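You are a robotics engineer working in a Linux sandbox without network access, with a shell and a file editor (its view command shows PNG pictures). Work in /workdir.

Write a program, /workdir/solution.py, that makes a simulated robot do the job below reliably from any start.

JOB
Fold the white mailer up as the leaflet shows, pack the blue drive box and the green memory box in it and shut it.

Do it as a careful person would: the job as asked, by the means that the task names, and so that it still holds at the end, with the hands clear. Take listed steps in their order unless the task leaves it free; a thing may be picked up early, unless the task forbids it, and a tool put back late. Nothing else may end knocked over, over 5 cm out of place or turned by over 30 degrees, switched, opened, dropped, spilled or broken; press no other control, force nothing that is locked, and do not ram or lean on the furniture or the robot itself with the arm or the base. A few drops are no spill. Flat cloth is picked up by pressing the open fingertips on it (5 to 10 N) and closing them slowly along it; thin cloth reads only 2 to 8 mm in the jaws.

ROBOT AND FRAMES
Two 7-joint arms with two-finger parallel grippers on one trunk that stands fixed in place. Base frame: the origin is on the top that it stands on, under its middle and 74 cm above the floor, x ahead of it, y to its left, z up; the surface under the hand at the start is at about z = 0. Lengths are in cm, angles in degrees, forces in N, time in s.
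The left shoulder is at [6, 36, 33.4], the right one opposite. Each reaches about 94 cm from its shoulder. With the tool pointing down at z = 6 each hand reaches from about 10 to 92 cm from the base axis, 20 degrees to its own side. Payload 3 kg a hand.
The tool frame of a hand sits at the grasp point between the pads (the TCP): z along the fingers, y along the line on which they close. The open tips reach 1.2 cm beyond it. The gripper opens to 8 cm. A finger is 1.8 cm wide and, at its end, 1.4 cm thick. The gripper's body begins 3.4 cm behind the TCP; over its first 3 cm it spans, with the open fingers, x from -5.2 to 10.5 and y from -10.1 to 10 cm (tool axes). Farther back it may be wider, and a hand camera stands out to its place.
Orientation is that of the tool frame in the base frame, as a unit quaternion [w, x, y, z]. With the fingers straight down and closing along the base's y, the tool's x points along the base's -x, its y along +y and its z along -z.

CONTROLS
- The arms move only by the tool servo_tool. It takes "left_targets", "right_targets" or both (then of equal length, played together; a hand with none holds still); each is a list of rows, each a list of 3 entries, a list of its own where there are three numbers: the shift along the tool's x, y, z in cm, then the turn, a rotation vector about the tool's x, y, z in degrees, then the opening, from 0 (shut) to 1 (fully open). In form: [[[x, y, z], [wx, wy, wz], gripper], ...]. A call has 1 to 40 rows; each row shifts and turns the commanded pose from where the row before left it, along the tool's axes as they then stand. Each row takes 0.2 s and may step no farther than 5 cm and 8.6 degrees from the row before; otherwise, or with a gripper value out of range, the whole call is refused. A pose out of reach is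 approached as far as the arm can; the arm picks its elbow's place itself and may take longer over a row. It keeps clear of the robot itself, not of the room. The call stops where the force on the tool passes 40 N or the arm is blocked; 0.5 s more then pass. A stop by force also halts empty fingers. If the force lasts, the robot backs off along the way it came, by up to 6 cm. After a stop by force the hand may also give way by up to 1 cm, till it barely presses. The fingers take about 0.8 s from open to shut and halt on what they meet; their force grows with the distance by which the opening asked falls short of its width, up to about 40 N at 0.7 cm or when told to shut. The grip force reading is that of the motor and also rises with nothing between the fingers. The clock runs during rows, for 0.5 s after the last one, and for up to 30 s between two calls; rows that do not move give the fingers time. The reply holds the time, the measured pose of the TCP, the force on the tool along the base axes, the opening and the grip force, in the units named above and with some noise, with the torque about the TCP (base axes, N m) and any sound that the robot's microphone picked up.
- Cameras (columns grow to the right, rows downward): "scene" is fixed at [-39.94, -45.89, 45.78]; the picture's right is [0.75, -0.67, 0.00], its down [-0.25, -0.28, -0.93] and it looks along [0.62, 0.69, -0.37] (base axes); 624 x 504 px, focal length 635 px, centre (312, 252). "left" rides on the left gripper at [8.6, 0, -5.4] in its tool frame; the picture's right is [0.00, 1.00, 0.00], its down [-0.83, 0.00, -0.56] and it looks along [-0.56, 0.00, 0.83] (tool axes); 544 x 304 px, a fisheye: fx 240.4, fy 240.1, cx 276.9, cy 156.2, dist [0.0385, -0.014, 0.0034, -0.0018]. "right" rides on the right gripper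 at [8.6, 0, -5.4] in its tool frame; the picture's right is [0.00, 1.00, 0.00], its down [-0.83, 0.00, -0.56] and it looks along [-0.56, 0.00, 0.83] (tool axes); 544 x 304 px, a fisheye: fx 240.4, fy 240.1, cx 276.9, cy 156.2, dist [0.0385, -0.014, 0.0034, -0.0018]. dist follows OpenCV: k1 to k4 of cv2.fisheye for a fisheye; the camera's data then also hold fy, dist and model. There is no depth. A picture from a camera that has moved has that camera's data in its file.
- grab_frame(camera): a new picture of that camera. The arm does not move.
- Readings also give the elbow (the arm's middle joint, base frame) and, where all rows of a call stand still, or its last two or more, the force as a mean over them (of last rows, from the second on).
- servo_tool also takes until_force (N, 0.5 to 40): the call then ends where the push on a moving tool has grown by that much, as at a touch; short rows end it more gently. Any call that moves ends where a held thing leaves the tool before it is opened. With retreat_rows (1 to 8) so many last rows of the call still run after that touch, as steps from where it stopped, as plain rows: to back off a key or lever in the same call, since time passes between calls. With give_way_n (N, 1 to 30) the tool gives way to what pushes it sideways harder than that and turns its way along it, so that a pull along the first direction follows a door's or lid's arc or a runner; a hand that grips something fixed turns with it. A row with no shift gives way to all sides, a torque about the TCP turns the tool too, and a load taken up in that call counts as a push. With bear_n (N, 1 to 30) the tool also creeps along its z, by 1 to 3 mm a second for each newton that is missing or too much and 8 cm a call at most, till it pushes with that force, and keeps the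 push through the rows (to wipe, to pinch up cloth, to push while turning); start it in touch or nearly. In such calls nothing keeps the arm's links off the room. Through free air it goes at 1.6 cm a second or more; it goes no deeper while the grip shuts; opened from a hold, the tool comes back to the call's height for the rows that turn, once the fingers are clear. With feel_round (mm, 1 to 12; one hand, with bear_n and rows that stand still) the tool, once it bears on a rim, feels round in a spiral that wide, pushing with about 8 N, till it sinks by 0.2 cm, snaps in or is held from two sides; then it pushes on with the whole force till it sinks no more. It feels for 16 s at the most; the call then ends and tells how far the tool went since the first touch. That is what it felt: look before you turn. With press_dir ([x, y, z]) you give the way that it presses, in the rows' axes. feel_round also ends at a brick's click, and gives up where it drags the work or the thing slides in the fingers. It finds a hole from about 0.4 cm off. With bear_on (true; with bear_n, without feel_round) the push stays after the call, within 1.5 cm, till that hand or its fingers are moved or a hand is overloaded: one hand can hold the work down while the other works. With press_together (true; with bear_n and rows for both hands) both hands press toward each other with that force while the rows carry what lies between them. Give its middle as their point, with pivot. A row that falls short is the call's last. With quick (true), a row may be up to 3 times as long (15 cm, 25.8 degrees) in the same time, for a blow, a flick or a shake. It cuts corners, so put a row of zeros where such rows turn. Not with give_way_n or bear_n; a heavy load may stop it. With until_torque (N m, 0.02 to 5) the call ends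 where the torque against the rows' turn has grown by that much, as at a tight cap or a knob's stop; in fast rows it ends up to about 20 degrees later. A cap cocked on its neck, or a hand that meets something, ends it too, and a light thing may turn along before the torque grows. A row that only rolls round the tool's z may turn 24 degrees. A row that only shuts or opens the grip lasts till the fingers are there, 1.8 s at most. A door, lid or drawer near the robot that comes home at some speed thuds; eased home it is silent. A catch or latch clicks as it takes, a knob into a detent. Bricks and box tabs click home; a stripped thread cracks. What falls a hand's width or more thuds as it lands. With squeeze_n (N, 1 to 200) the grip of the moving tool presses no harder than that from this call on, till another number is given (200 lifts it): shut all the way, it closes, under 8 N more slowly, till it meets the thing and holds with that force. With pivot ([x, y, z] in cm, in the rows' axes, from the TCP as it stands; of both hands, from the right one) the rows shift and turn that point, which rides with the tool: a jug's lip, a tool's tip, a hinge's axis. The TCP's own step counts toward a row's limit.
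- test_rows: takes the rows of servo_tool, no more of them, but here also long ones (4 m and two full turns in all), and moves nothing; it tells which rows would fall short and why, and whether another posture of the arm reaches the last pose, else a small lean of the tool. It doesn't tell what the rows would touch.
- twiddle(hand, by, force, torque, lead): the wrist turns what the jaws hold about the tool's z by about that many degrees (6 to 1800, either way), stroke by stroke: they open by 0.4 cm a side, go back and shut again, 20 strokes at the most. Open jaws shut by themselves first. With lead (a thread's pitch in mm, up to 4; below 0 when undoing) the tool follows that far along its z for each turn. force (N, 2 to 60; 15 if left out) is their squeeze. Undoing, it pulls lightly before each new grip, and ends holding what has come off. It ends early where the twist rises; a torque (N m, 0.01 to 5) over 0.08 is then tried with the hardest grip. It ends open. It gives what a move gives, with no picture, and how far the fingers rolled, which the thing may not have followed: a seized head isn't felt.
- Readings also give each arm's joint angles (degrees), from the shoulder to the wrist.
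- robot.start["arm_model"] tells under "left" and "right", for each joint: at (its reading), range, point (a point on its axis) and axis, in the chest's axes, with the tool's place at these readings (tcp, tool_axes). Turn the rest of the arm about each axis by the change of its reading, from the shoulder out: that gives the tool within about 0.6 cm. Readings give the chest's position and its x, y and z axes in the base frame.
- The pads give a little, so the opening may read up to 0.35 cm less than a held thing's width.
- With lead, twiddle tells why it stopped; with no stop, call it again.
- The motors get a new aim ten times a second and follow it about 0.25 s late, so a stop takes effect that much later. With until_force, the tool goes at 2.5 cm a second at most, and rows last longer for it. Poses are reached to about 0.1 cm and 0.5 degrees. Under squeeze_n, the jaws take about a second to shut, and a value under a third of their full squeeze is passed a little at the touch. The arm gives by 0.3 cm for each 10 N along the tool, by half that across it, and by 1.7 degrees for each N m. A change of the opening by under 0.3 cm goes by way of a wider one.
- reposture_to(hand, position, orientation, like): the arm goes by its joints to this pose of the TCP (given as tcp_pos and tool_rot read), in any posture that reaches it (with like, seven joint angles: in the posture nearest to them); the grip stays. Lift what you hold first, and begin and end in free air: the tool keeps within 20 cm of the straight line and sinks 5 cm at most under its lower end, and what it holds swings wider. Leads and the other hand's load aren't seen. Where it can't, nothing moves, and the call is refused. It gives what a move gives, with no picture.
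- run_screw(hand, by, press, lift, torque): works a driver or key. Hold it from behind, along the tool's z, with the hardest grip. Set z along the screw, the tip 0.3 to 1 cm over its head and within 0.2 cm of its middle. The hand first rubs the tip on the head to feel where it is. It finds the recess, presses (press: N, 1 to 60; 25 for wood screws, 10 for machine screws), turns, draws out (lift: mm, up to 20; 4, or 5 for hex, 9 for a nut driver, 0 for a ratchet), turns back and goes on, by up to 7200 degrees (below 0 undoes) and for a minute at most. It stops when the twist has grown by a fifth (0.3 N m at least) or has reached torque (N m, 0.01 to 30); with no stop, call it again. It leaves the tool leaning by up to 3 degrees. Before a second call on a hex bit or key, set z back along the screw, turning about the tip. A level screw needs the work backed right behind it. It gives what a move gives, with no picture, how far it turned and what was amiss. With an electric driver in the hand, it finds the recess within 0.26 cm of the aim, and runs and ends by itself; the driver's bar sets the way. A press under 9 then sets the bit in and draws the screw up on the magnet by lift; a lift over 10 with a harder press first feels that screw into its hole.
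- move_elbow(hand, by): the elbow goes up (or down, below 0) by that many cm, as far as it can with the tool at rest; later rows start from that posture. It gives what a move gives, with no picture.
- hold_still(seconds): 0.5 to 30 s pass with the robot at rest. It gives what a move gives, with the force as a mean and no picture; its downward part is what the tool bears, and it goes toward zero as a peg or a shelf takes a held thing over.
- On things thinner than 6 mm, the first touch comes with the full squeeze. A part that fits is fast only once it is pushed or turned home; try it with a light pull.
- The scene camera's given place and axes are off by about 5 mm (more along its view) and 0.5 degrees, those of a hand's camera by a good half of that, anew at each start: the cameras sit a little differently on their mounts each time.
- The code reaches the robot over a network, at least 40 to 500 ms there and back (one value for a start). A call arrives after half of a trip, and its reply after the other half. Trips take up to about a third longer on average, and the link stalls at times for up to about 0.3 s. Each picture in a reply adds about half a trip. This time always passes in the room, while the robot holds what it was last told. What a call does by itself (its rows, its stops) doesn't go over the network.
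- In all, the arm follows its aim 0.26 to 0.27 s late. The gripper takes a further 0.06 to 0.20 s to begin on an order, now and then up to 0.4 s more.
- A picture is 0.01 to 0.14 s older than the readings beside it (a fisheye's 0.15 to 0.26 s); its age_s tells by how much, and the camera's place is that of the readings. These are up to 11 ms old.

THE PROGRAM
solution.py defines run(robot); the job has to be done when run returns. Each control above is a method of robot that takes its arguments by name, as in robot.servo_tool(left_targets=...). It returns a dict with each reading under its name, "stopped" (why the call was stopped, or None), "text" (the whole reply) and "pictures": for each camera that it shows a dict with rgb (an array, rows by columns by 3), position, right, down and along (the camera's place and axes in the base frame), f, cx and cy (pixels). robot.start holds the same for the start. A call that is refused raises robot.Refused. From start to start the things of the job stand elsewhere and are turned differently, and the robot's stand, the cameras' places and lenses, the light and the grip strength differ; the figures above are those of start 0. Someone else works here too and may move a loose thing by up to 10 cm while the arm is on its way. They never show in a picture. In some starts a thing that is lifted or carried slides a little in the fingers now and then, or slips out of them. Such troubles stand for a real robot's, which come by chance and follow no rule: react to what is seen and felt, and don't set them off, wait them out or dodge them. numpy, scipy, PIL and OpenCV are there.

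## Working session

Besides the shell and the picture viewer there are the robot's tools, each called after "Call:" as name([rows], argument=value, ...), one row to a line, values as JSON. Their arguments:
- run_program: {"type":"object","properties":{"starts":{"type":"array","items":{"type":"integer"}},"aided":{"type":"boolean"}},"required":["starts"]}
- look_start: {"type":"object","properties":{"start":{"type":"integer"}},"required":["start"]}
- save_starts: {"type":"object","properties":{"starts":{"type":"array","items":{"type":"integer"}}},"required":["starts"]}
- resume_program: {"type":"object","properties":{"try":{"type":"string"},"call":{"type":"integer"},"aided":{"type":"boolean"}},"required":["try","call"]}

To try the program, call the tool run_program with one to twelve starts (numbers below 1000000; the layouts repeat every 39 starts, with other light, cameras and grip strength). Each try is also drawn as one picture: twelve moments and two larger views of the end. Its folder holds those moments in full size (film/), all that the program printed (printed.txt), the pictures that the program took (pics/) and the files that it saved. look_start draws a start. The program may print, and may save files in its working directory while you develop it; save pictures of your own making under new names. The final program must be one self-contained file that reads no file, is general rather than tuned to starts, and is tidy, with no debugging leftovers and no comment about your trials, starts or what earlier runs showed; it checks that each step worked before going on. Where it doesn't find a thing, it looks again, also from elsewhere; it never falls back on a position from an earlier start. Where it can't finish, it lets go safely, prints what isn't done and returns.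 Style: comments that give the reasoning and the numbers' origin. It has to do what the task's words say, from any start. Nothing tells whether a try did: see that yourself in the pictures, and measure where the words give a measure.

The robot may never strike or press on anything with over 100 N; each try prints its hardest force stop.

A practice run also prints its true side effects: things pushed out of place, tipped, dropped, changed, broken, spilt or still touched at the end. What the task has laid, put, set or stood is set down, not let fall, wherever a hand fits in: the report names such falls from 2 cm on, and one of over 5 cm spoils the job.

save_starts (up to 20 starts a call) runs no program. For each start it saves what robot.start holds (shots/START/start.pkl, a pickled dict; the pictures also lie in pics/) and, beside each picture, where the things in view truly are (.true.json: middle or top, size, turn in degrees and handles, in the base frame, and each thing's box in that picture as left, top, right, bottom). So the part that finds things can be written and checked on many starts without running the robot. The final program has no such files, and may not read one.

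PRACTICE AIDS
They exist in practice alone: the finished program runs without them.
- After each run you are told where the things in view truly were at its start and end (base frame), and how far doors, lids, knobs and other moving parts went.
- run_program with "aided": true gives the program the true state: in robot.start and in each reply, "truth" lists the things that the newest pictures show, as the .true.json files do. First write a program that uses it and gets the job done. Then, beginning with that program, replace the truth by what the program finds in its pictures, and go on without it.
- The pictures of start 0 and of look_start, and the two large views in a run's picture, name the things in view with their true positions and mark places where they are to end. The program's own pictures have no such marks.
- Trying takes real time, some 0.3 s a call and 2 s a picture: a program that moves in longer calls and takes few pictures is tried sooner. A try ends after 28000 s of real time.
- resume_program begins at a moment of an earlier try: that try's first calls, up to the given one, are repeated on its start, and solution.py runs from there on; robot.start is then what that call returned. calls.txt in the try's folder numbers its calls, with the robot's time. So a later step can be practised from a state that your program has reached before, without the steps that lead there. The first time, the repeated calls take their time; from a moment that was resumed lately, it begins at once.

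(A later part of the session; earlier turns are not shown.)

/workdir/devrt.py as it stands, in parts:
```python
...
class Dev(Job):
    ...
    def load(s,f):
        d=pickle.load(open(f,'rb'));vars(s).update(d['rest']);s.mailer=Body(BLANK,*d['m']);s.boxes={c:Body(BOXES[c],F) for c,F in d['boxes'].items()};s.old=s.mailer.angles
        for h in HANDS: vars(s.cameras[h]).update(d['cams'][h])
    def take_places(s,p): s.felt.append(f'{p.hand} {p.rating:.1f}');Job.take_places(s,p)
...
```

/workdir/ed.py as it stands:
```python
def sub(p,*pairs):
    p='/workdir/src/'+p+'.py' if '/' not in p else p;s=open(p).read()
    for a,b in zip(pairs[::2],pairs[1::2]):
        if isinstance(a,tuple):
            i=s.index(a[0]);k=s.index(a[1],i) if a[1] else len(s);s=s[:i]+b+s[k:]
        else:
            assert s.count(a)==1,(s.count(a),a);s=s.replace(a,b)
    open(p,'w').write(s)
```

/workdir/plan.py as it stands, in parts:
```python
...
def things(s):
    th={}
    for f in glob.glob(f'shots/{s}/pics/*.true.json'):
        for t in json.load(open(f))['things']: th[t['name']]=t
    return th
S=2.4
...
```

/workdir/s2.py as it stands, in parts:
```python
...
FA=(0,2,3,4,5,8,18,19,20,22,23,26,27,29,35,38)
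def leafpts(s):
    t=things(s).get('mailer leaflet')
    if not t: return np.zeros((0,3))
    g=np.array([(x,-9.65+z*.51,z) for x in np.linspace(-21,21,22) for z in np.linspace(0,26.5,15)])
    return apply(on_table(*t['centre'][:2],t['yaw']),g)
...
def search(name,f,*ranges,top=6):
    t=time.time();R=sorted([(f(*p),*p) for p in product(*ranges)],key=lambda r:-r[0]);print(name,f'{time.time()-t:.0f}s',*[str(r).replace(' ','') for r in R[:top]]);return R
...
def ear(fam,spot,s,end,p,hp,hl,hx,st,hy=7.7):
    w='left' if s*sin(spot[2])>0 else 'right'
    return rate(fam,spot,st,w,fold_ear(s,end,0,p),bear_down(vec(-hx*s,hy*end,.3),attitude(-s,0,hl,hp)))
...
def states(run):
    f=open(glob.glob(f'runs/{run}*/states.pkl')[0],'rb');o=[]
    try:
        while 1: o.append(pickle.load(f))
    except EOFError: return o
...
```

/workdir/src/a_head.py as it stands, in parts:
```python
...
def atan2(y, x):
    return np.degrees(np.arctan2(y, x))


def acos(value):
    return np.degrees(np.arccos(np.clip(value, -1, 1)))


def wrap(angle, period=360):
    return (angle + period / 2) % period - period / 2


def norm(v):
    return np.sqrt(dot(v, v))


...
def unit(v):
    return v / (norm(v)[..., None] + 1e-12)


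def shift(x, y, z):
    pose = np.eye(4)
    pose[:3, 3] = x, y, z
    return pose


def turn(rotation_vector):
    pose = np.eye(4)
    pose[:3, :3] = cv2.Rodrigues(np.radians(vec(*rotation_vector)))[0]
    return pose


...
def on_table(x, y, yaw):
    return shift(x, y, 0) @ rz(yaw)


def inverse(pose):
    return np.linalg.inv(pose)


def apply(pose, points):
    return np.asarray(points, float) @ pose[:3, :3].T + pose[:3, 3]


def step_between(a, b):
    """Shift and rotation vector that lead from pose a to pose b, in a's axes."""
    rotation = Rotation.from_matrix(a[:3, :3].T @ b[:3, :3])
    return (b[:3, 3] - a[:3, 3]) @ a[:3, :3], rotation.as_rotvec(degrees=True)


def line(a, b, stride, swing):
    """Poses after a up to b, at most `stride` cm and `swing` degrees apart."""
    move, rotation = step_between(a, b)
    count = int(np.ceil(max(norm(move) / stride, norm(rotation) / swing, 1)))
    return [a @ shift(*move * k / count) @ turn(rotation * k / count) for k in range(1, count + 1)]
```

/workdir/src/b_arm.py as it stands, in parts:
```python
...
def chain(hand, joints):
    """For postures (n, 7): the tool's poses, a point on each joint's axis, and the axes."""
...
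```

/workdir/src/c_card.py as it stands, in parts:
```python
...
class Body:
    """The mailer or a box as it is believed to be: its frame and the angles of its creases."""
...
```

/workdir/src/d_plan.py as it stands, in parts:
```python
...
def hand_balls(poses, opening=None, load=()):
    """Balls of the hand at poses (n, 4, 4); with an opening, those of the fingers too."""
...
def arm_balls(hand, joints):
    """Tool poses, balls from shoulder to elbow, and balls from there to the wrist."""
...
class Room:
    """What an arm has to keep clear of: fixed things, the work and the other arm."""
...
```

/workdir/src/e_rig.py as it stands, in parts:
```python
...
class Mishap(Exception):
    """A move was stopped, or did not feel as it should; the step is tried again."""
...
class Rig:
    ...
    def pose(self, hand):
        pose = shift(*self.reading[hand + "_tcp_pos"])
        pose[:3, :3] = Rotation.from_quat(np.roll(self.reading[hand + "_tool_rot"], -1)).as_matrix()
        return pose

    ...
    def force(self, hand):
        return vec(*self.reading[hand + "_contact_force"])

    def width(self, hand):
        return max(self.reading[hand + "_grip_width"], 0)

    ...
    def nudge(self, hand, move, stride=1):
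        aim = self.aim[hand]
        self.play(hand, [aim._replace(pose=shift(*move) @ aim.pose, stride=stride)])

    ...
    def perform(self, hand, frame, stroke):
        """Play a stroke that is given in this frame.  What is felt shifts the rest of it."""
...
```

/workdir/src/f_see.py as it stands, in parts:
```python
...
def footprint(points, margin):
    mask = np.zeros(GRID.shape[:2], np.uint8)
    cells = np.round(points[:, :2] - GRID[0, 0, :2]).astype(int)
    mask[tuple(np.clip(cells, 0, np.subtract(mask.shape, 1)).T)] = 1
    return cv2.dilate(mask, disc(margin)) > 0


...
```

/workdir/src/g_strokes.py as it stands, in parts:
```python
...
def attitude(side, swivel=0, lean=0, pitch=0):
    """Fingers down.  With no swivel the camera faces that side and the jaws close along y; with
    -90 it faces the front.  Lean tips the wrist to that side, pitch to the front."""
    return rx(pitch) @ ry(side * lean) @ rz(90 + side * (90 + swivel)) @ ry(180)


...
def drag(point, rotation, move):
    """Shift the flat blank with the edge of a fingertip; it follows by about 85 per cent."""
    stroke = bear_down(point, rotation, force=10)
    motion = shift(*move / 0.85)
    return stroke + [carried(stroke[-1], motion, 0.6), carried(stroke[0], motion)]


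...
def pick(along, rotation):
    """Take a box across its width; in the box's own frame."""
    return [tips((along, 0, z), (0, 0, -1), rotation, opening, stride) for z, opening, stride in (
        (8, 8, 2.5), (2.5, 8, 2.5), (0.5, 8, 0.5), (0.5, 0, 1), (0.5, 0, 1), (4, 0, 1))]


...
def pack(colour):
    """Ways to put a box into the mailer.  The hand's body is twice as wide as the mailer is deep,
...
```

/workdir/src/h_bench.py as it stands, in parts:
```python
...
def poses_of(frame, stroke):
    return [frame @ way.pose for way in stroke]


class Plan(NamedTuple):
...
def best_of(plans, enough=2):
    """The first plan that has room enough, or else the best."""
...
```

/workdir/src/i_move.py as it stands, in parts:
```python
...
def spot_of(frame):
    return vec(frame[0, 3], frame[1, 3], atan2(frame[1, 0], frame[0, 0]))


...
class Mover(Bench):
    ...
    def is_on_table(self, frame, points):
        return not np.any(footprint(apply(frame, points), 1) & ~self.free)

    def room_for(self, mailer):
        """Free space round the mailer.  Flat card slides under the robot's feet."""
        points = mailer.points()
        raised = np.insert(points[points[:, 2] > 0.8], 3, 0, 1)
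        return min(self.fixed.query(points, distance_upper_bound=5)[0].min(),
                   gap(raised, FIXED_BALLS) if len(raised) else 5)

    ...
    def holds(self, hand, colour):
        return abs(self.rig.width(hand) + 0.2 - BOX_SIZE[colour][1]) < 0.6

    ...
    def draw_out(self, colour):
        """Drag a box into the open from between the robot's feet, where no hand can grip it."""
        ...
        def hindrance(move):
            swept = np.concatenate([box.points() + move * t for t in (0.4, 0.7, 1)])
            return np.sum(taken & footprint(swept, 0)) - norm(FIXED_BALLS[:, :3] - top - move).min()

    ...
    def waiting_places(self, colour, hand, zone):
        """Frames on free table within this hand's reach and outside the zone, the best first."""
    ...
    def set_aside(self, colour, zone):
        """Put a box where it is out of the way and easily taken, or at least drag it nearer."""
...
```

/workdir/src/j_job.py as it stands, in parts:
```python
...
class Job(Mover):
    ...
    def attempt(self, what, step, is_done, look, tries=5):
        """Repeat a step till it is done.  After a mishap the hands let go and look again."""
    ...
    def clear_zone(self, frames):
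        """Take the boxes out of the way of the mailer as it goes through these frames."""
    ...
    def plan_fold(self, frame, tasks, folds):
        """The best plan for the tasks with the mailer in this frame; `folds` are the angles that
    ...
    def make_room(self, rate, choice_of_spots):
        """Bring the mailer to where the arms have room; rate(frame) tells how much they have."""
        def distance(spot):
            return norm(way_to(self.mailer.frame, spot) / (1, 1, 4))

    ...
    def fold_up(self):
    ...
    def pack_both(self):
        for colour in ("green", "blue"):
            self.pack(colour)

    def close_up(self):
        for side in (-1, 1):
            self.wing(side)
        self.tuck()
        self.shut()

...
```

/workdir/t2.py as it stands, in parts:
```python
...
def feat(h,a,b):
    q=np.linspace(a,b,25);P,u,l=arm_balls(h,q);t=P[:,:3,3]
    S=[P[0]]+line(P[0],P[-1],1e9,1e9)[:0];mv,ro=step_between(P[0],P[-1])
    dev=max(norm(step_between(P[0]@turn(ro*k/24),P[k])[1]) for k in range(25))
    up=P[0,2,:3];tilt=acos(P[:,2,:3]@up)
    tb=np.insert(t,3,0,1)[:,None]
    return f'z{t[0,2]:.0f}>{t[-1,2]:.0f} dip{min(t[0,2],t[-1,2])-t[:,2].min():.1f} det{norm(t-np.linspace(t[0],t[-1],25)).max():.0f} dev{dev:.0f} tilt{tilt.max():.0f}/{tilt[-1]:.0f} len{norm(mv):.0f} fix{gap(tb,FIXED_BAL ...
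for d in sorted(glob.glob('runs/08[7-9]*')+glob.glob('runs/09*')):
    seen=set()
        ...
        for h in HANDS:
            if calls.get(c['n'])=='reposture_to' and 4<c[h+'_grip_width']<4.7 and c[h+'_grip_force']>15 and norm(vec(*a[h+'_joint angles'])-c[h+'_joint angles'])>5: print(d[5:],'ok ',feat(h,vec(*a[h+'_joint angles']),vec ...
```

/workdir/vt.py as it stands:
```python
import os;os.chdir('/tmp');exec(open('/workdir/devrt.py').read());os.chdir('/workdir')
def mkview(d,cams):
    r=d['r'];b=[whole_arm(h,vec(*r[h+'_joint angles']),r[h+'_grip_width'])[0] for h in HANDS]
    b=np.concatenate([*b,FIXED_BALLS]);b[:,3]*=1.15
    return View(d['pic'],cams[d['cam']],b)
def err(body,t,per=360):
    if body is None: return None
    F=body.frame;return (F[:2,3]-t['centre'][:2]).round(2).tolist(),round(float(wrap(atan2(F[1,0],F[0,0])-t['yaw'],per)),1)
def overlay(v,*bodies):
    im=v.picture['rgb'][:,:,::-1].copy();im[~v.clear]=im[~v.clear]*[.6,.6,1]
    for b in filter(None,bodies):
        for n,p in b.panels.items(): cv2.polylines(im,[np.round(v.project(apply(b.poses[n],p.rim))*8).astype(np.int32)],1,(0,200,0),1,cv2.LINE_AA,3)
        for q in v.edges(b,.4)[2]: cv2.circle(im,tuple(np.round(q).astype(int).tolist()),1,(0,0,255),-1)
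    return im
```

View /workdir/runs/094_start1/film.png

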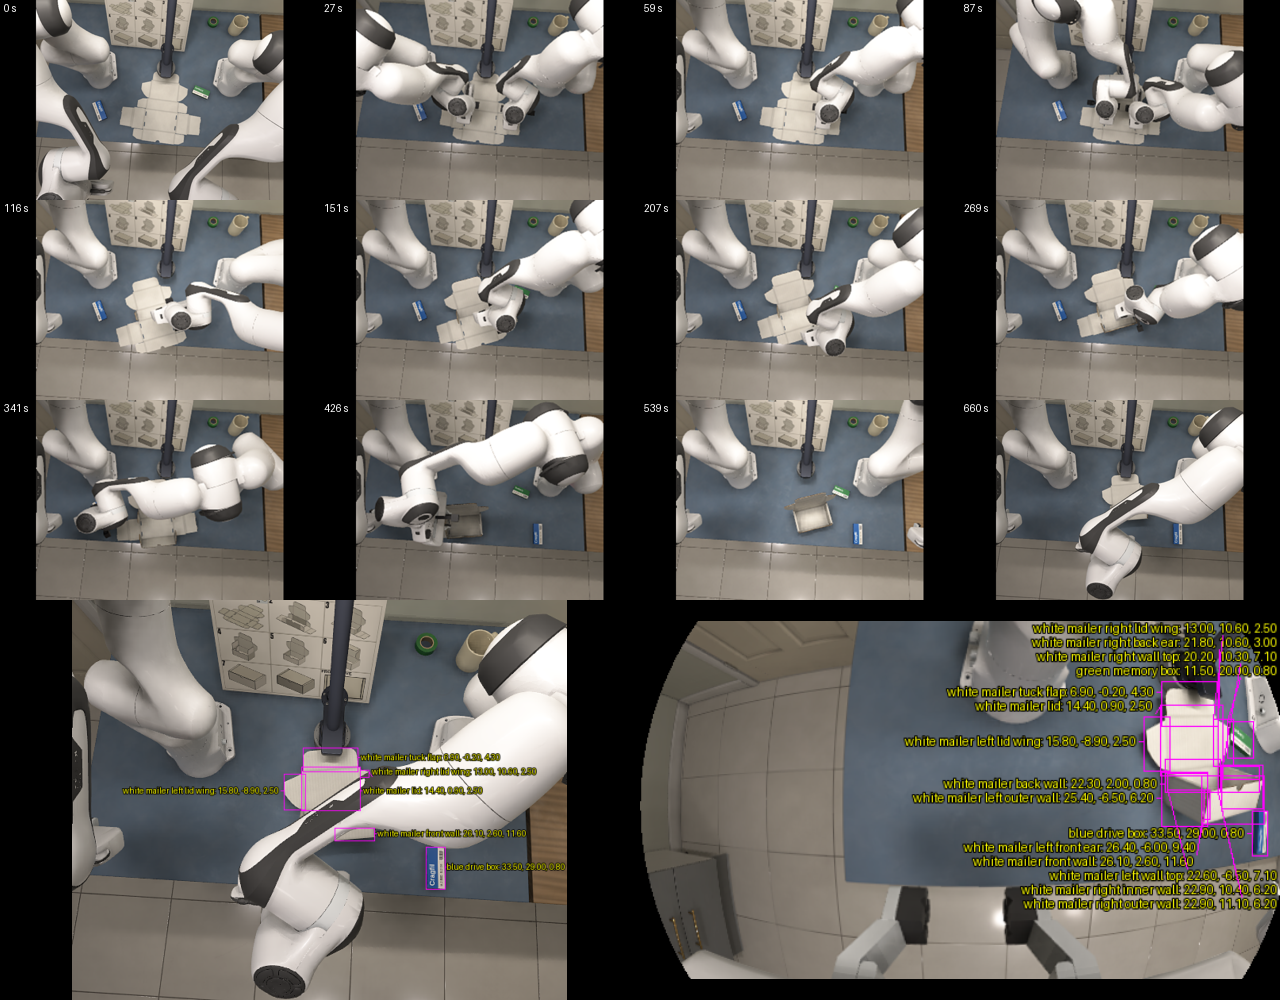

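```bash
cd /workdir && grep -h posture runs/094*/log.txt | sed 's/  */ /g' | head -12; python - <<'E'
from ed import sub
sub('/workdir/t2.py',("    return f'z{","for d in"),"    return f'z{t[0,2]:.0f}>{t[-1,2]:.0f} {a.round().astype(int).tolist()} {(b-a).round().astype(int).tolist()}'.replace(',','')\n")
sub('/workdir/t2.py',"sorted(glob.glob('runs/08[7-9]*')","sorted(glob.glob('runs/089*')",")>5: print",")>45: print")
E
python t2.py | sed 's/_start/ /'
```

```text
 posture [ 74.5 4.1 -20.2 120.1 6.4 89.8 7. ] [64.4, 3.9, -9.9, 120.2, 5.9, 89.7, 7.5]
 posture [ 62.9 1.4 -9.2 123.3 5. 89.1 7. ] [51.6, 1.4, 2.1, 123.3, 4.7, 89.1, 7.0]
 posture [ 24.3 -2.9 22.5 164.6 -11.6 28.6 -113. ] [34.6, -2.7, 11.9, 164.4, -12.7, 28.9, -112.3]
 posture [ 51.1 -0.5 8.8 137.9 -17.4 33.6 -84.9] [40.0, -0.5, 20.0, 137.8, -17.0, 33.7, -85.2]
 posture [ 59.1 1. -5.5 123.7 4.9 89. 7. ] [47.5, 1.0, 6.1, 123.7, 4.8, 88.9, 6.8]
 posture [ 62.9 1.4 -9.2 123.3 5. 89.1 7. ] [52.7, 1.1, 0.9, 123.5, 4.9, 88.7, 7.2]
 posture [ 28.7 -2.2 19.8 135.8 7.8 65.3 -33.1] [13.2, -2.6, 35.3, 135.7, 8.5, 65.5, -33.7]
 posture [ 43.8 3.2 22.7 165.9 103.5 -18.9 59.7] [35.2, 3.5, 31.3, 165.8, 103.8, -19.6, 59.5]
 posture [114.9 0.5 -54.6 142.3 16.8 50.6 -29.6] [104.5, 0.4, -44.1, 142.2, 16.4, 50.7, -29.3]
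 posture [ 62.9 1.4 -9.2 123.3 5. 89.1 7. ] [52.1, 1.2, 1.7, 123.5, 4.8, 88.8, 7.6]
089 8 NO  z12>12 [-36 24 89 153 131 -11 -68] [11 4 -10 -4 -162 50 -14]
089 8 NO  z12>17 [-36 24 89 153 131 -11 -68] [-10 -4 5 0 -73 22 0]
089 8 NO  z12>14 [-36 24 89 153 131 -11 -68] [1 1 -3 1 -77 25 -2]
089 8 NO  z12>13 [-36 24 89 153 131 -11 -68] [22 -6 -18 -4 -115 33 6]
089 8 NO  z12>15 [-36 24 89 153 131 -11 -68] [4 -2 -8 -2 -132 33 6]
089 8 NO  z17>15 [-36 19 97 150 101 -2 -67] [6 0 -14 0 -117 26 -10]
089 8 ok  z5>12 [-53 16 42 160 129 -13 -68] [17 8 47 -7 2 2 0]
089 8 ok  z10>9 [-48 34 88 157 115 -27 -82] [-29 -22 -28 0 34 7 -12]
089 8 ok  z9>5 [-103 -33 94 161 86 45 -2] [-12 -2 15 1 24 -12 75]
089 8 ok  z5>9 [-128 -24 121 160 71 21 -74] [51 13 -12 -5 -41 30 -13]
089 8 ok  z9>11 [-78 -10 109 155 30 51 -88] [55 40 -30 -3 -85 -16 10]
089 8 ok  z5>17 [3 9 14 165 -20 6 -54] [-19 -23 30 -4 -2 60 -17]
089 8 ok  z17>20 [-16 -14 44 161 -23 67 -71] [34 4 -17 -4 -2 18 34]
089 8 ok  z20>13 [18 -9 28 157 -25 85 -37] [0 14 11 -10 53 -38 -40]
094 0 NO  z5>12 [12 21 44 152 129 -18 56] [15 -14 -34 3 -53 14 -41]
094 0 NO  z9>5 [13 13 28 156 90 -16 35] [21 3 -46 -3 -68 30 -40]
094 0 NO  z9>5 [13 13 28 156 90 -16 35] [13 2 -39 -3 -76 28 -34]
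094 0 ok  z5>9 [12 21 44 152 129 -18 56] [1 -9 -16 4 -39 2 -20]
094 0 ok  z13>9 [1 9 38 147 127 -20 -5] [-4 8 20 4 17 -4 48]
094 0 ok  z5>9 [12 21 44 153 128 -18 58] [2 -10 -20 5 -37 2 -27]
094 0 ok  z13>9 [-1 7 35 148 129 -20 -10] [2 10 17 1 18 -4 47]
094 1 ok  z5>12 [53 54 23 84 -6 44 -84] [1 -18 -27 16 43 -1 9]
094 1 ok  z12>9 [54 37 -3 100 38 43 -75] [23 -9 -34 32 59 -20 -15]
094 1 ok  z9>5 [77 28 -37 132 97 23 -90] [23 -4 -22 32 31 -11 9]
094 10 NO  z5>13 [-16 18 45 158 124 -15 -132] [-1 -13 25 2 -84 17 43]
094 10 NO  z5>10 [-128 -35 112 159 80 32 91] [47 46 -22 4 -47 14 -111]
094 10 NO  z5>11 [-128 -35 112 159 80 32 91] [42 61 -19 7 -71 6 -112]
094 10 NO  z11>13 [-80 -13 88 155 22 50 -15] [65 67 -14 -29 -59 16 -164]
094 10 ok  z9>5 [24 8 -29 157 -108 -7 8] [-73 1 38 9 92 12 -31]
094 10 ok  z5>13 [-16 18 45 158 124 -15 -132] [-2 -6 23 -4 -47 2 21]
094 10 ok  z13>15 [-18 12 68 154 78 -14 -111] [-21 -2 8 0 -103 22 33]
094 10 ok  z5>11 [-128 -35 112 159 80 32 91] [49 22 -24 -4 -57 17 -106]
094 10 ok  z15>9 [-63 -22 71 154 27 59 -19] [-49 -12 23 9 43 -23 116]
094 10 ok  z5>11 [-71 11 27 165 -37 8 -8] [6 -12 28 -5 20 20 -78]
094 10 ok  z11>15 [-65 -2 54 160 -17 28 -86] [40 53 25 -31 -19 41 -96]
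094 3 NO  z11>5 [35 4 31 166 104 -20 60] [11 8 -47 -3 -81 28 -52]
094 3 NO  z8>8 [-14 15 -28 156 -124 -24 31] [10 -15 47 10 43 49 -32]
094 3 ok  z8>25 [-14 15 -28 156 -124 -24 31] [-3 -9 9 -28 -7 -4 -34]
094 3 ok  z25>62 [-18 6 -19 129 -131 -27 -3] [40 -50 5 4 -14 17 -24]
094 3 ok  z62>49 [22 -45 -14 133 -144 -10 -27] [-15 36 64 0 24 84 -59]
094 3 ok  z49>37 [8 -9 50 133 -120 74 -86] [-23 36 27 -20 23 -17 23]
094 3 ok  z37>11 [-15 27 77 113 -97 57 -63] [-13 28 7 37 21 1 -2]
094 3 ok  z5>12 [-68 -43 110 156 82 40 -32] [13 19 -6 -12 -39 14 -36]
```

```bash
cd /workdir && cat > t2.py <<'E'
from s2 import *
def feat(h,a,b):
    q=np.linspace(a,b,41);P,u,l=arm_balls(h,q);t=P[:,:3,3];_,pts,ax=chain(h,q)
    F={};d=unit((t[2]-t[0])@P[0,:3,:3]);F.update(dx=d[0],dy=abs(d[1]),dz=d[2],adx=abs(d[0]))
    hb=hand_balls(P,4.4);tb=np.insert(t,3,0,1)[:,None]
    for n,v in dict(self=gap(l,u[:,:4]),hs=gap(hb,u),fix=gap(hb,FIXED_BALLS),lfix=gap(l,FIXED_BALLS),tf=gap(tb,FIXED_BALLS),z=t[:,2],hz=(hb[...,2]-hb[...,3]).min(1),j4=-q[:,3],j6=abs(q[:,5]),tilt=-acos(P[:,2,:3]@P[0,2,:3]),tx=-abs(P[:,2,0]),ty=-abs(P[:,2,1]),tz=-P[:,2,2]).items():
        F[n]=v.min();F[n+'d']=v.min()-min(v[0],v[-1]);F[n+'0']=v.min()-v[0];F[n+'e']=v[-1];F[n+'c']=(v-np.linspace(v[0],v[-1],41)).min();F[n+'C']=(v-np.linspace(v[0],v[-1],41)).max()
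    F['dq']=abs(b-a).max();F['len']=norm(t[-1]-t[0]);F['r']=F['dq']/F['len'];F['det']=norm(t-np.linspace(t[0],t[-1],41)).max();F['detr']=F['det']/F['len']
    up=P[:,2,:3];F['updev']=acos(dot(up,unit(np.linspace(up[0],up[-1],41)))).max()
    return F
R=[]
for d in sorted(glob.glob('runs/08[7-9]*')+glob.glob('runs/09*')):
    seen=set()
    for l in open(d+'/log.txt'):
        m=re.search(r'REFUSED it found.*(left|right) (\[.*?\]) (\[.*?\])',l)
        if m:
            k=tuple(np.round(np.array(eval(m[3])+eval(m[2]))/10))
            if k not in seen: seen.add(k);R.append((0,feat(m[1],vec(*eval(m[2])),vec(*eval(m[3])))))
    calls={int(l.split()[0]):l.split()[-1] for l in open(d+'/calls.txt') if l[0].isdigit()}
    f=open(d+'/states.pkl','rb');S=[]
    try:
        while 1: S.append(pickle.load(f))
    except EOFError: pass
    for a,c in zip(S,S[1:]):
        for h in HANDS:
            if calls.get(c['n'])=='reposture_to' and 4<c[h+'_grip_width']<4.7 and c[h+'_grip_force']>15 and norm(vec(*a[h+'_joint angles'])-c[h+'_joint angles'])>5: R.append((1,feat(h,vec(*a[h+'_joint angles']),vec(*c[h+'_joint angles']))))
y=np.array([r[0] for r in R])>0;print(y.sum(),(~y).sum());O=[]
for k in R[0][1]:
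    v=np.array([r[1][k] for r in R]);auc=np.mean(v[y][:,None]>v[~y])+.5*np.mean(v[y][:,None]==v[~y]);O.append((abs(auc-.5),k,np.percentile(v[y],(0,10,50,90,100)).round(2).tolist(),np.percentile(v[~y],(0,10,50,90,100)).round(2).tolist()))
for o in sorted(O)[::-1][:7]: print('%.2f'%o[0],*o[1:])
E
python t2.py; grep -h "REFUSED" runs/094_start0/printed.txt | head -2; python - <<'E'
import pickle
f=open('/workdir/runs/094_start0/states.pkl','rb')
while 1:
    r=pickle.load(f)
    if r['n'] in(43,44): print(r['n'],[l[:200] for l in r['text'].split('\n') if not l.startswith(('left','chest','right_'))])
    if r['n']>44: break
E
```

```text
61 25
0.44 detr [0.02, 0.04, 0.09, 0.21, 0.67] [0.1, 0.17, 0.35, 1.12, 1.29]
0.41 j6d [-9.91, 0.0, 0.0, 0.0, 0.0] [-23.35, -14.19, -10.7, 0.0, 0.0]
0.40 j6c [-17.85, 0.0, 0.0, 0.0, 0.0] [-23.9, -16.78, -13.65, 0.0, 0.0]
0.39 j6 [0.06, 7.5, 24.1, 46.5, 67.0] [0.05, 0.07, 0.26, 21.44, 49.5]
0.38 fixC [0.0, 0.0, 1.16, 3.59, 8.33] [1.27, 1.93, 4.52, 7.54, 10.53]
0.37 updev [0.06, 0.7, 2.28, 14.19, 53.19] [4.85, 5.31, 10.7, 26.12, 37.43]
0.36 r [0.57, 1.12, 2.06, 4.4, 15.61] [1.33, 2.81, 7.3, 20.14, 32.63]
43 ['time: 93.2']
44 ['time: 94.7']
```

```bash
cd /workdir; cat >> s2.py <<'E'
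def tr(run,a,b_,hs=HANDS):
    "hands in the mailer frame (of the last look) for calls a..b"
    d=glob.glob(f'runs/{run}')[0];jn=max(n for n in (int(os.path.basename(f)[3:-4]) for f in glob.glob(d+'/job*.pkl')) if n<=a)
    j=Job(None);Dev.load(j,f'{d}/job{jn}.pkl');I=inverse(j.mailer.frame);f=open(d+'/states.pkl','rb');R=Rig.__new__(Rig)
    try:
      while 1:
        R.reading=r=pickle.load(f)
        if a<=r['n']<=b_: print(re.sub(r' +',' ',' '.join([str(r['n'])]+[f"{h[0]}{(I@R.pose(h)@shift(0,0,TIP))[:3,3]} F{(R.force(h)@I[:3,:3].T).round().astype(int)} w{R.width(h):.1f}/{r[h+'_grip_force']:.0f}" for h in hs if R.pose(h)[2,3]<28])),(r['stopped'] or '')[:18])
    except EOFError: pass
E
cat > t2.py <<'E'
from s2 import *
tr('094_start3',217,236);print();tr('094_start3',288,293);print();tr('094_start3',386,394);print();tr('094_start10',326,337);print();tr('094_start10',348,356)
E
python t2.py
```

```text
217 l[-8.5 -2. 18.3] F[0 0 0] w3.2/0 
218 l[ 6.2 -6.4 8.5] F[ 0 -1 0] w3.2/0 
219 l[ 6.2 -6.3 8.5] F[-1 1 0] w3.2/0 r[-22.2 0.6 12.6] F[0 0 0] w8.0/0 
220 l[ 6.2 -6.3 8.5] F[ 0 1 -1] w3.2/0 r[-23. -0.3 4.3] F[1 1 0] w8.0/0 
221 l[ 6.3 -5.8 3.9] F[ 8 1 24] w0.3/21 r[-23.1 -0.3 4.3] F[-1 0 0] w8.0/0 
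222 l[ 6.2 -5.9 4.2] F[ 0 0 -2] w0.3/21 r[-23.1 -0.3 4.3] F[ 0 0 -1] w8.0/0 
223 l[ 6.2 -5.7 3.8] F[ 0 0 -1] w0.3/21 r[-23.1 -0.3 4.3] F[0 1 0] w8.0/0 
224 l[ 6.2 -5.8 3.8] F[ 4 1 21] w0.3/21 r[-23.1 -0.3 4.3] F[-1 0 0] w8.0/0 
225 l[ 6.2 -5.8 3.9] F[ 0 0 -1] w0.3/21 r[-23.1 -0.3 4.3] F[1 0 0] w8.0/0 
226 l[ 6.2 -5.9 3.7] F[0 0 5] w0.3/21 r[-23.1 -0.3 4.3] F[-1 1 1] w8.0/0 
227 l[ 6.2 -5.7 3.6] F[ 2 1 17] w0.2/23 r[-23.1 -0.3 4.3] F[0 0 1] w8.0/0 
228 l[ 6.2 -5.7 3.6] F[ 0 0 -1] w0.3/21 r[-23.1 -0.3 4.3] F[-1 0 0] w8.0/0 
229 l[ 6.2 -5.8 3.5] F[-1 1 5] w0.3/22 r[-23.1 -0.3 4.3] F[ 0 -1 0] w8.0/0 
230 l[ 6.1 -5.7 3.5] F[1 0 1] w1.8/0 r[-23.1 -0.3 4.3] F[0 0 1] w8.0/0 
231 l[ 7.7 -6.1 10.3] F[0 0 0] w1.8/0 r[-23.1 -0.3 4.3] F[0 0 0] w8.0/0 
232 l[ 7.7 -6.2 10.3] F[0 0 0] w1.8/0 r[-23.1 -0.3 4.3] F[ 1 0 -1] w8.0/0 
233 l[ 7.7 -6.2 10.3] F[-1 0 0] w1.8/0 r[-22.2 -0.6 11.3] F[ 1 0 -1] w8.0/0 
234 l[ 7.7 -6.2 10.3] F[ 0 -1 1] w1.8/0 r[-24.3 0.7 13.1] F[0 0 0] w8.0/0 
235 l[ 7.7 -6.2 10.3] F[1 0 0] w1.8/0 
236 l[ 2.6 -5.7 13.7] F[ 0 -1 0] w1.8/0 

288 
289 r[-44.4 -13.7 15.7] F[-1 1 0] w8.0/0 
290 r[-54.1 -0.9 8. ] F[-1 1 0] w8.0/0 
292 r[-54.8 -0.9 1.6] F[ 0 -2 2] w0.4/0 stopped in row 9 (
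293 r[-54.7 -0.9 1.6] F[1 0 5] w1.9/0 

386 l[30.1 11. 6.8] F[0 0 0] w7.2/0 r[-1.8 6.1 24. ] F[ 0 1 -1] w5.0/0 
387 l[ 8.4 -0. 11.1] F[0 1 0] w7.2/0 r[-1.8 6.1 24. ] F[0 0 0] w5.0/0 
388 l[8.3 0.1 7. ] F[ 2 4 24] w7.2/0 r[-1.8 6.1 24.1] F[1 1 0] w5.0/0 
389 l[8.3 0. 7. ] F[ 1 0 24] w7.2/0 r[-1.7 3.7 11.8] F[-1 -2 2] w8.0/0 
390 l[8.3 0. 7. ] F[ 0 1 24] w7.2/0 r[-2. -3.4 13.5] F[-1 1 2] w8.0/1 
391 l[ 8.3 -0. 7. ] F[ 1 0 24] w7.2/0 r[-1.9 -5.8 6.7] F[1 1 1] w6.1/1 
392 l[ 8.3 -0. 7. ] F[ 0 0 24] w7.2/0 r[-2. -5.7 14.7] F[ 0 -1 -1] w6.1/0 
393 l[8.5 0.1 7.2] F[0 0 1] w7.2/0 r[-2. -5.8 14.7] F[ 0 -1 0] w6.1/0 
394 l[ 8.5 -0. 11.1] F[-1 0 -1] w7.2/0 r[-2. -5.8 14.7] F[0 0 0] w6.1/0 

326 l[ 8.4 0. 11.1] F[0 1 0] w7.2/0 r[-1.7 7.6 24.2] F[0 0 1] w5.0/0 
327 l[ 8.5 -0.2 6.9] F[ 2 -3 18] w7.2/0 r[-1.7 7.6 24.2] F[0 0 0] w5.0/0 
328 l[ 8.4 -0.2 6.9] F[ 2 -2 22] w7.2/0 r[-1.7 7.6 24.2] F[0 0 0] w5.0/0 
329 l[ 8.4 -0.1 6.9] F[ 2 -2 21] w7.2/0 r[-1.8 3.7 11.9] F[-1 -1 2] w8.0/0 
330 l[ 8.4 -0.1 6.9] F[ 2 -1 21] w7.2/0 r[-2.1 -0.4 14.8] F[0 2 1] w8.0/1 
331 l[ 8.4 -0.2 6.8] F[0 1 0] w7.2/0 r[-2. -4.6 13. ] F[0 1 2] w8.0/0 stopped in row 8 (
332 l[ 8.5 -0.2 6.7] F[ 2 -5 13] w7.2/2 r[-2. -4.6 13. ] F[0 1 1] w8.0/0 
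333 l[ 8.6 -0.2 6.8] F[2 0 2] w7.2/0 r[-2. -5.6 11.6] F[0 3 6] w6.2/6 stopped in row 4 (
334 l[ 8.6 -0.1 6.4] F[ 7 -1 8] w7.2/1 r[-2. -5.6 11.6] F[0 2 6] w6.2/6 
335 l[8.5 0. 6.3] F[ 2 -1 1] w7.2/0 r[-1.8 -4.1 11.3] F[1 0 7] w6.0/1 stopped in row 6 (
336 l[8.5 0. 6.3] F[ 1 1 -1] w8.0/0 r[-1.9 -4.2 11.3] F[1 0 6] w6.2/0 
337 l[13.4 0.1 9.4] F[1 0 0] w8.0/0 r[-1.8 -4.2 11.3] F[-2 -1 7] w6.1/0 

348 r[-2. 4.3 19.9] F[1 0 0] w7.7/0 
349 l[ 8.4 -0. 11.1] F[1 0 0] w8.0/0 r[-2. 4.3 19.9] F[1 0 0] w7.7/0 
350 l[8.3 0.1 7. ] F[ 1 0 20] w7.2/0 r[-2. 4.3 19.9] F[0 0 0] w7.7/0 
351 l[8.3 0. 7. ] F[ 0 -2 19] w7.2/0 r[-2. -1.3 8.4] F[ 0 -3 7] w6.1/2 
352 l[8.3 0. 7. ] F[-1 -1 19] w7.2/0 r[-2.1 -5.9 6.6] F[0 0 0] w6.1/0 
353 l[8.3 0.1 7. ] F[ 0 -2 20] w7.2/0 r[-2.1 -5.7 14.9] F[ 0 -1 0] w6.1/0 
354 l[8.3 0.1 7.2] F[ 1 -1 0] w7.2/0 r[-2.1 -5.7 14.9] F[1 0 0] w6.1/0 
355 l[ 8.2 0.1 11. ] F[ 0 0 -1] w7.2/0 r[-2.1 -5.7 14.9] F[-1 0 0] w6.1/0 
356 l[22.1 3.6 11.5] F[-1 0 0] w7.2/0 r[-2.1 -5.7 14.9] F[0 0 1] w6.1/0 
```

```bash
cd /workdir && cp -r src /tmp/src094 && python - <<'E'
from ed import sub
sub('d_plan',
'''def whole_arm(hand, joints, opening=0, load=()):''','''def whole_arm(hand, joints, opening=0):''',
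'''    return np.concatenate([upper, lower, hand_balls(poses, opening, load)], 1)''','''    return np.concatenate([upper, lower, hand_balls(poses, opening)], 1)''',
'joints, opening=None, load=()):\n        """Free','joints, opening=None):\n        """Free',
'moving = np.concatenate([lower, hand_balls(poses, opening, load)], 1)','moving = np.concatenate([lower, hand_balls(poses, opening)], 1)',
'''whole[..., 3]).min(1)], 0)
''','''whole[..., 3]).min(1)], 0)

    def round_hand(self, poses, opening, load=()):
        """Free space round a hand that is to touch nothing at these poses, and round its load."""
        balls = hand_balls(np.array(poses), opening, load)
        return np.min([gap(balls, FIXED_BALLS), self.distance(self.fixed, balls),
                       self.distance(self.work, balls)])
''',
'''goal, opening, load):
        self.hand, self.room, self.opening, self.load = hand, room, opening, load''','''goal, opening):
        self.hand, self.room, self.opening = hand, room, opening''',
'self.ends, opening, load)','self.ends, opening)','self.opening, self.load) > needed','self.opening) > needed',
'dip of 5 cm; a load is not swung that wide.','dip of 5 cm.',
'''(detour < (17 - 4 * margin if len(self.load) else 16)
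                and tcp''','(detour < 16 and tcp',
'''    keep = np.argsort(-ease)[:40]''','''    keep = np.argsort(-ease)[:np.clip(np.sum(ease > 0), 1, 40)]''')
sub('e_rig',
('    def play(','            part = list'),'''    def steps(self, hand, ways):
        """The ways cut up into rows, each of which may turn by 8.6 degrees at most."""
        steps = [self.aim[hand]]
        for way in ways:
            poses = line(steps[-1].pose, way.pose, way.stride + 1e-6, min(8, 2 + 4 * way.stride))
            steps += [way._replace(pose=pose) for pose in poses]
        return steps[1:]

    def play(self, hand, ways):
        steps, jerks = self.steps(hand, ways), 0
        while steps:
''',
'''[other_aim._replace(stride=0.2)])
''','''[other_aim._replace(stride=0.2)])
''',
'''                    raise Mishap("a pose was out of reach")
''','''                    raise Mishap("a pose was out of reach")
            steps = self.steps(hand, steps)
''',
('        start, gone = self.aim','        return direction * gone'),'''        start, gone, pushes = self.aim[hand].pose, 0, []
        for _ in range(8):
            pushes.append(-self.force(hand) @ direction)
            missing = force - pushes[-1]
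            if -5 < missing < 1.5 + 0.1 * force or gone > 0.8:
                break
            # The arm gives by 0.3 cm for 10 N, but it sticks and slips; so once it has pushed
            # too hard, it goes by half steps.
            step = missing / (33 if max(pushes) < force else 66)
            self.nudge(hand, direction * min(step, 0.4), 0.1)
            gone = (self.aim[hand].pose - start)[:3, 3] @ direction
        if max(pushes) < 0.4 * force:
            raise Mishap("the %s hand met nothing where it should" % hand)
''')
sub('h_bench',
'def route(self, hand, joints, load):','def route(self, hand, joints):','self.rig.width(hand), load)','self.rig.width(hand))',
'def try_travel(self, hand, joints, load=()):','def try_travel(self, hand, joints):','self.route(hand, joints, load)','self.route(hand, joints)',
'def travel(self, hand, joints, load=()):','def travel(self, hand, joints):','not (self.try_travel(hand, joints, load)','not (self.try_travel(hand, joints)','and self.try_travel(hand, joints, load))','and self.try_travel(hand, joints))')
sub('i_move',
'class Mover(Bench):','''def flights(hand, start, end):
    """Ways for a load from one pose to another, on arcs round the shoulder.  (reposture_to often
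    refuses a loaded hand, and would swing the load high and wide.)"""
    foot = SHOULDER * MIRROR[hand] * (1, 1, 0)
    ends = [(np.hypot(x, y), atan2(y, x), z) for x, y, z in (start[:3, 3] - foot, end[:3, 3] - foot)]
    rotation = step_between(start, end)[1]
    long_way = -np.copysign(360, start[2, :3] @ rotation)
    for rise, bulge, spin in product((1, 7, 18), (0, -5, 5, -10, 10), (0, long_way)):
        ways = []
        for t, (radius, bearing, z) in zip(np.linspace(0, 1, 11), np.linspace(*ends, 11)):
            pose = rz(spin * t) @ start @ turn(rotation * t)
            radius += bulge * sin(180 * t)
            pose[:3, 3] = foot + (radius * cos(bearing), radius * sin(bearing), z + rise * sin(180 * t))
            ways.append(Way(pose, 0, 2))
        yield ways


class Transfer(NamedTuple):
    """A plan for taking a box, carrying it and putting it down."""
    rating: float
    taking: Plan
    flight: list
    putting: Plan


class Mover(Bench):''',
('    def pick_plans','    def holds('),'''    def bystanders(self, colour, mailer):
        """What a hand that handles this box has to keep clear of; flat card is no hindrance."""
        bodies = [mailer] + [box for name, box in self.boxes.items() if name != colour]
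        points = np.concatenate([POST_BALLS[:1, :3]] + [body.points() for body in bodies])
        return Room(self.fixed, points[points[:, 2] > 0.7], np.zeros(0))

    def plan_beside(self, room, frame, hand, stroke):
        """A plan for a stroke on which the hand touches nothing of this room."""
        free = room.round_hand(poses_of(frame, stroke), max(way.opening for way in stroke)) + 1
        plan = self.plan(frame, hand, stroke) if free > 1 else Plan(-np.inf)
        return plan._replace(rating=min(plan.rating, free))

    def pick_plans(self, colour, tilts, mailer):
        """A box close under a shoulder is out of that arm's reach unless the hand is tilted."""
        frame, room = self.boxes[colour].frame, self.bystanders(colour, mailer)
        hands = sorted(HANDS, key=lambda hand: -SIDE[hand] * frame[1, 3])
        for hand, tilt, half_turn in product(hands, tilts, (0, 180)):
            along = 2.5 * sin(tilt) * cos(half_turn)
            plan = self.plan_beside(room, frame, hand, pick(along, rz(half_turn) @ ry(180 + tilt)))
            if plan.rating > 1:
                yield plan

    def transfer_plans(self, colour, taking, putting, mailer):
        """Ways to join two plans.  A box may slip, so it had better stay over the bare table."""
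        def stray(flight):
            return np.sum(footprint(np.array([way.pose[:3, 3] for way in flight]), 3) & ~self.free) // 20

        hand, room = taking.hand, self.bystanders(colour, mailer)
        before, after = poses_of(taking.frame, taking.stroke), poses_of(putting.frame, putting.stroke)
        load = apply(inverse(taking.stroke[3].pose), list(product((-4, -1.3, 1.3, 4), (-1.2, 1.2), [0.8])))
        for flight in sorted(flights(hand, before[-1], after[0]), key=stray):
            poses = poses_of(np.eye(4), flight[1:-1])
            free = room.round_hand(poses, BOX_SIZE[colour][1], np.insert(load, 3, 1.3, 1)) + 0.8
            if free > 1:
                tracks, ratings = self.tracks(hand, before + poses + after, [mailer])
                for track, rating in zip(tracks[:1], ratings):
                    yield Transfer(min(rating, free), taking._replace(starts={hand: track[0]}), flight, putting)

''',
('    def transfer(','    def taken_cells'),'''    def transfer(self, colour, plan):
        _, taking, flight, putting = plan
        hand, planned = taking.hand, taking.frame
        self.rig.play(hand, [self.rig.aim[hand]._replace(opening=8)])
        self.take_places(taking)
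        if not self.spot_box(colour, [self.snap(hand)], 6):
            raise Mishap("the box is no longer where it was")
        x, y, yaw = spot_of(inverse(planned) @ self.boxes[colour].frame)
        if np.hypot(x, y) > 2 or abs(wrap(yaw, 180)) > 10:
            raise Mishap("the box has been moved")
        origin = planned @ on_table(x, y, wrap(yaw, 180))
        self.rig.perform(hand, origin, taking.stroke)
        try:
            for leg in (flight[1:4], flight[4:7], flight[7:], []):
                if not self.holds(hand, colour):
                    raise Mishap("the box is not in the jaws")
                self.rig.play(hand, leg)
                self.boxes[colour] = self.boxes[colour].at(shift(*self.rig.pose(hand)[:2, 3], 0))
            self.rig.perform(hand, putting.frame, putting.stroke)
            self.boxes[colour] = self.boxes[colour].at(putting.frame)
        except Mishap:
            if self.holds(hand, colour):  # it is put back rather than let fall
                flown = np.argmin([norm((way.pose - self.rig.pose(hand))[:2, 3]) for way in flight])
                self.rig.play(hand, flight[flown::-1])
                self.rig.perform(hand, origin, put(taking.stroke[3].pose, BOX_SIZE[colour][1], 3.5))
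                self.boxes[colour] = self.boxes[colour].at(origin)
            raise

''',
'''        plan = best_of(self.plan(np.eye(4), hand, drag(top, rz(yaw) @ attitude(1, 0, lean, 4), move))
                       for lean in (30, -30, 48, -48) for yaw in range(0, 360, 30) for hand in HANDS)
''','''        room = self.bystanders(colour, self.mailer)
        strokes = [drag(top, rz(yaw) @ attitude(1, 0, lean, 4), move)
                   for lean in (30, -30, 48, -48) for yaw in range(0, 360, 30)]
        plan = best_of(self.plan_beside(room, np.eye(4), hand, stroke) for stroke in strokes for hand in HANDS)
''',
('    def set_aside(',None),'''    def set_aside(self, colour, zone):
        """Put a box where it is out of the way and easily taken, or at least drag it nearer."""
        def plans(taking):
            stroke = put(taking.stroke[3].pose, BOX_SIZE[colour][1], 3.5)
            for frame in islice(self.waiting_places(colour, taking.hand, zone), 24):
                putting = self.plan_beside(room, frame, taking.hand, stroke)
                if putting.rating > 1.5:
                    yield from islice(self.transfer_plans(colour, taking, putting, self.mailer), 0, 6, 2)

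        room = self.bystanders(colour, self.mailer)
        takings = self.pick_plans(colour, (0, 15, -15, 30, -30, 42, -42), self.mailer)
        plan = best_of((plan for taking in takings for plan in plans(taking)), 1)
        if plan.rating < 0.5:
            return self.draw_out(colour)
        self.transfer(colour, plan)
        if not self.spot_box(colour, [self.snap(plan.taking.hand)], 6):
            raise Mishap("the box is not where it was put")


''')
sub('a_head','import product, takewhile','import islice, product, takewhile')
sub('g_strokes','vec(8.4 * side, 0, 6.2), attitude(side, 180, 78), 7.2, 22)','vec(8.28 * side, 0, 6.2), attitude(side, 180, 82), 7.2, 19)')
sub('j_job',
('    def clear_zone','    def plan_fold'),'''    def clear_zone(self, zone):
        for colour in self.boxes:
            self.attempt("setting the %s box aside" % colour,
                         lambda: self.set_aside(colour, zone | self.zone),
                         lambda: not np.any(zone & footprint(self.boxes[colour].points(), 0)),
                         lambda: self.search_box(colour), tries=8)

    def carry_out_clear(self, plan, frames):
        """Carry out a plan that takes the mailer through these frames, with no box in its way."""
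        points = [self.mailer.at(frame).points() for frame in frames]
        for way in plan.stroke + (plan.hold or []):
            balls = hand_balls((plan.frame @ way.pose)[None], way.opening)[0]
            points.append(balls[balls[:, 2] - balls[:, 3] < 2, :3])
        self.clear_zone(footprint(np.concatenate(points), 2))
        self.carry_out(plan)

''',
'''            self.clear_zone(frames)
            self.carry_out(plan)
''','''            self.carry_out_clear(plan, frames)
''',
'''        self.clear_zone([self.mailer.frame])
        self.carry_out(self.plan_fold(self.mailer.frame, tasks, folds))
''','''        self.carry_out_clear(self.plan_fold(self.mailer.frame, tasks, folds), [self.mailer.frame])
''',
'''for frame in frames]), 2)
        for side in (1, -1):
            self.ear("back"''','''for frame in frames]), 2)
        # A box near a shoulder takes a tilted hand, for which there is room while the card is flat.
        self.clear_zone(self.zone | footprint(FIXED_BALLS[len(POST_BALLS):], 20))
        for side in (1, -1):
            self.ear("back"''',
('        def plan_packing','        def look():'),'''        def plans(frame):
            mailer = self.mailer.at(frame)
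            for taking in self.pick_plans(colour, (0,), mailer):
                for stroke in pack(colour):
                    putting = self.plan(frame, taking.hand, stroke, None, [mailer])
                    if putting.rating > 1 and self.room_for(mailer) > 1:
                        yield from islice(self.transfer_plans(colour, taking, putting, mailer), 8)

        def step():
            plan = best_of(plans(self.mailer.frame), 1.5)
            if plan.rating > 1:
                self.transfer(colour, plan)
                look()
            elif any(best_of(plans(on_table(*spot)), 1.5).rating > 1.5 for spot in AHEAD):
                self.make_room(lambda frame: best_of(plans(frame)).rating, AHEAD)
            else:
                self.set_aside(colour, footprint(self.mailer.points(), 6) | footprint(self.boxes[colour].points(), 2))

''')
E
cat > t.py <<'E'
from s2 import *
import sys
class J(Job):
    def transfer(s,c,p):
        ta,pu=p.taking,p.putting;T=np.array([w.pose[:3,3] for w in p.flight]);off=sum(not s.is_on_table(np.eye(4),[t]) for t in T)
        s.o.append(f'<{c[0]}{ta.hand[0]}{acos(-ta.stroke[0].pose[2,2]):.0f}'+(f'z{T[:,2].max():.0f}' if T[:,2].max()>14 else '')+'!'*off+('>' if pu.frame is s.mailer.frame else ' %.0f,%.0f>'%tuple(pu.frame[:2,3])));s.boxes[c]=s.boxes[c].at(pu.frame)
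    def search_box(s,c): s.o[-1]='<drag%s %s>'%(s.o[-1],spot_of(s.boxes[c].frame).round()[:2])
    def snap(s,h): pass
    def spot_box(s,*a): return True
    def back_off(s): pass
    def look(s,m=None,unsure=None):
        if m: s.mailer=m
        if m and not unsure: s.o[-1]=('(%.0f,%.0f,%.0f)'%tuple(spot_of(m.frame)) if len(sys.argv)>2 else 'm')+(s.o[-1] if float(s.o[-1])<1 else '')
        elif m and float(s.o[-1])>1.4: s.o[-1]='.'
        return [0]
    def carry_out(s,p):
        if p.rating<-.5: raise Mishap('no room')
        s.o.append(f'{p.rating:.1f}')
import vt;vt.print_inside=lambda *a:9
def mk(s,cls=J):
    T=things(s);j=cls(None);j.o=[];fr=lambda t:on_table(*t['centre'][:2],t['yaw'])
    j.mailer=Body(BLANK,fr(T['white mailer']));j.boxes={c:Body(BOXES[c],fr(T[n]) if n in T else on_table(30,60,0)) for c,n in(('blue','blue drive box'),('green','green memory box'))}
    x,y=GRID[...,0],GRID[...,1];j.table=(abs(y-j.mailer.frame[1,3])<58)&((x>-7) if s in FA else (x<max(35,j.mailer.frame[0,3]+14)))
    L=leafpts(s) if s in FA else BACK;j.free=j.table&~footprint(L,2);j.fixed=cKDTree(L);return j
if __name__=='__main__':
  for s in eval(sys.argv[1]):
    j=mk(s);t=time.time();E=''
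    try: j.fold_up();j.pack_both();j.close_up()
    except (Mishap,Unfinished) as e: E=e
    print(s,''.join(j.o),E,'%.0fs'%(time.time()-t),flush=True)
E
export OMP_NUM_THREADS=1 OPENBLAS_NUM_THREADS=1; (timeout 500 python t.py "range(0,12,2)" > /tmp/o1 2>&1 & timeout 500 python t.py "range(1,12,2)" > /tmp/o2 2>&1; wait); cat /tmp/o1 /tmp/o2 | cut -c1-250
```

```text
Traceback (most recent call last):
  File "/workdir/t.py", line 28, in <module>
    try: j.fold_up();j.pack_both();j.close_up()
         ~~~~~~~~~^^
  File "/workdir/src/j_job.py", line 171, in fold_up
    self.side(side)
    ~~~~~~~~~^^^^^^
  File "/workdir/src/j_job.py", line 140, in side
    clicks = self.rig.clicks
             ^^^^^^^^^^^^^^^
AttributeError: 'NoneType' object has no attribute 'clicks'
Traceback (most recent call last):
  File "/workdir/t.py", line 28, in <module>
    try: j.fold_up();j.pack_both();j.close_up()
         ~~~~~~~~~^^
  File "/workdir/src/j_job.py", line 171, in fold_up
    self.side(side)
    ~~~~~~~~~^^^^^^
  File "/workdir/src/j_job.py", line 140, in side
    clicks = self.rig.clicks
             ^^^^^^^^^^^^^^^
AttributeError: 'NoneType' object has no attribute 'clicks'
```

```bash
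cd /workdir && sed -i 's/j=cls(None);j.o=\[\]/j=cls(type("R",(),{"clicks":0}));j.o=[]/;s/^        if m: s.mailer=m/        s.rig.clicks+=2\n        if m: s.mailer=m/' t.py && cat > dry.sh <<'E'
export OMP_NUM_THREADS=1 OPENBLAS_NUM_THREADS=1; (timeout ${3:-560} python t.py "$1" > /tmp/o1 2>&1 & timeout ${3:-560} python t.py "$2" > /tmp/o2 2>&1; wait); cat /tmp/o1 /tmp/o2 | uniq | cut -c1-250
E
sh dry.sh "range(0,12,2)" "range(1,12,2)"
```

```text
0 <bl30 33,55><gr15 47,-27>1.2m.m.m...m.m.m..<gl0><bl0z17!>m.m.m..  31s
2 <bl15 25,63><gr15 50,-12>m..m.m...m.m.m..<gl0><bl0z27!!!!!>m.m.m..  26s
4 <bl15 37,23><gr15 38,-45>m..m.m...m..m..<gr0 47,-55>m<gr0z15!><bl0>m.m.m..  27s
6 <br0 26,-53><gl30 30,51>m.m.m.m.m1.1m.m.m.m..<gl15z23!!!!!!! 8,-12><gl0z26><br15!!!!!!! 27,29><br0>m.m...  36s
8 <bl0 37,24>mm0.71.21.0m.m..m.m.m.m..<gr0 47,-42>m<gr0><bl0z17>mm.m0.4m.m..  22s
10 <br0 30,-51><gl0 32,47>m..m.m.m.m.m.m.m..<gl0z23!!!!!!! 8,-12><gl0z26><br0!!!!!!>m.m...  12s
1 <br30 35,-52><gr15 33,30>..m..m..m.m..m.m<gr0><br0>m.m...  14s
3 <bl15 38,22>1.11.4m.m...m.m.m..<gr15 29,-66>m<gr0z15><bl0>m.m...  38s
5 mm..m.m.m..m..m..<gr15 38,-56>m<gr0z26!!!><bl0!!!>m.m.m..  27s
7 <br0 31,-49><gl30 31,50>mm..m.m...m.m..m.<gl15z23!!!!!! 11,-16><gl0z26><br0>m.m...  15s
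9 <br30 32,-55><gl0 32,46>.m.m.m.m..m.m..m.<gl0z15><br0>m.m...  8s
11 <br30 31,-49><gl42 32,47>.m.m.m...m.m..m.<gl15z23!!!!!!! 11,-16><gl0z26><br0>m.m...  14s
```

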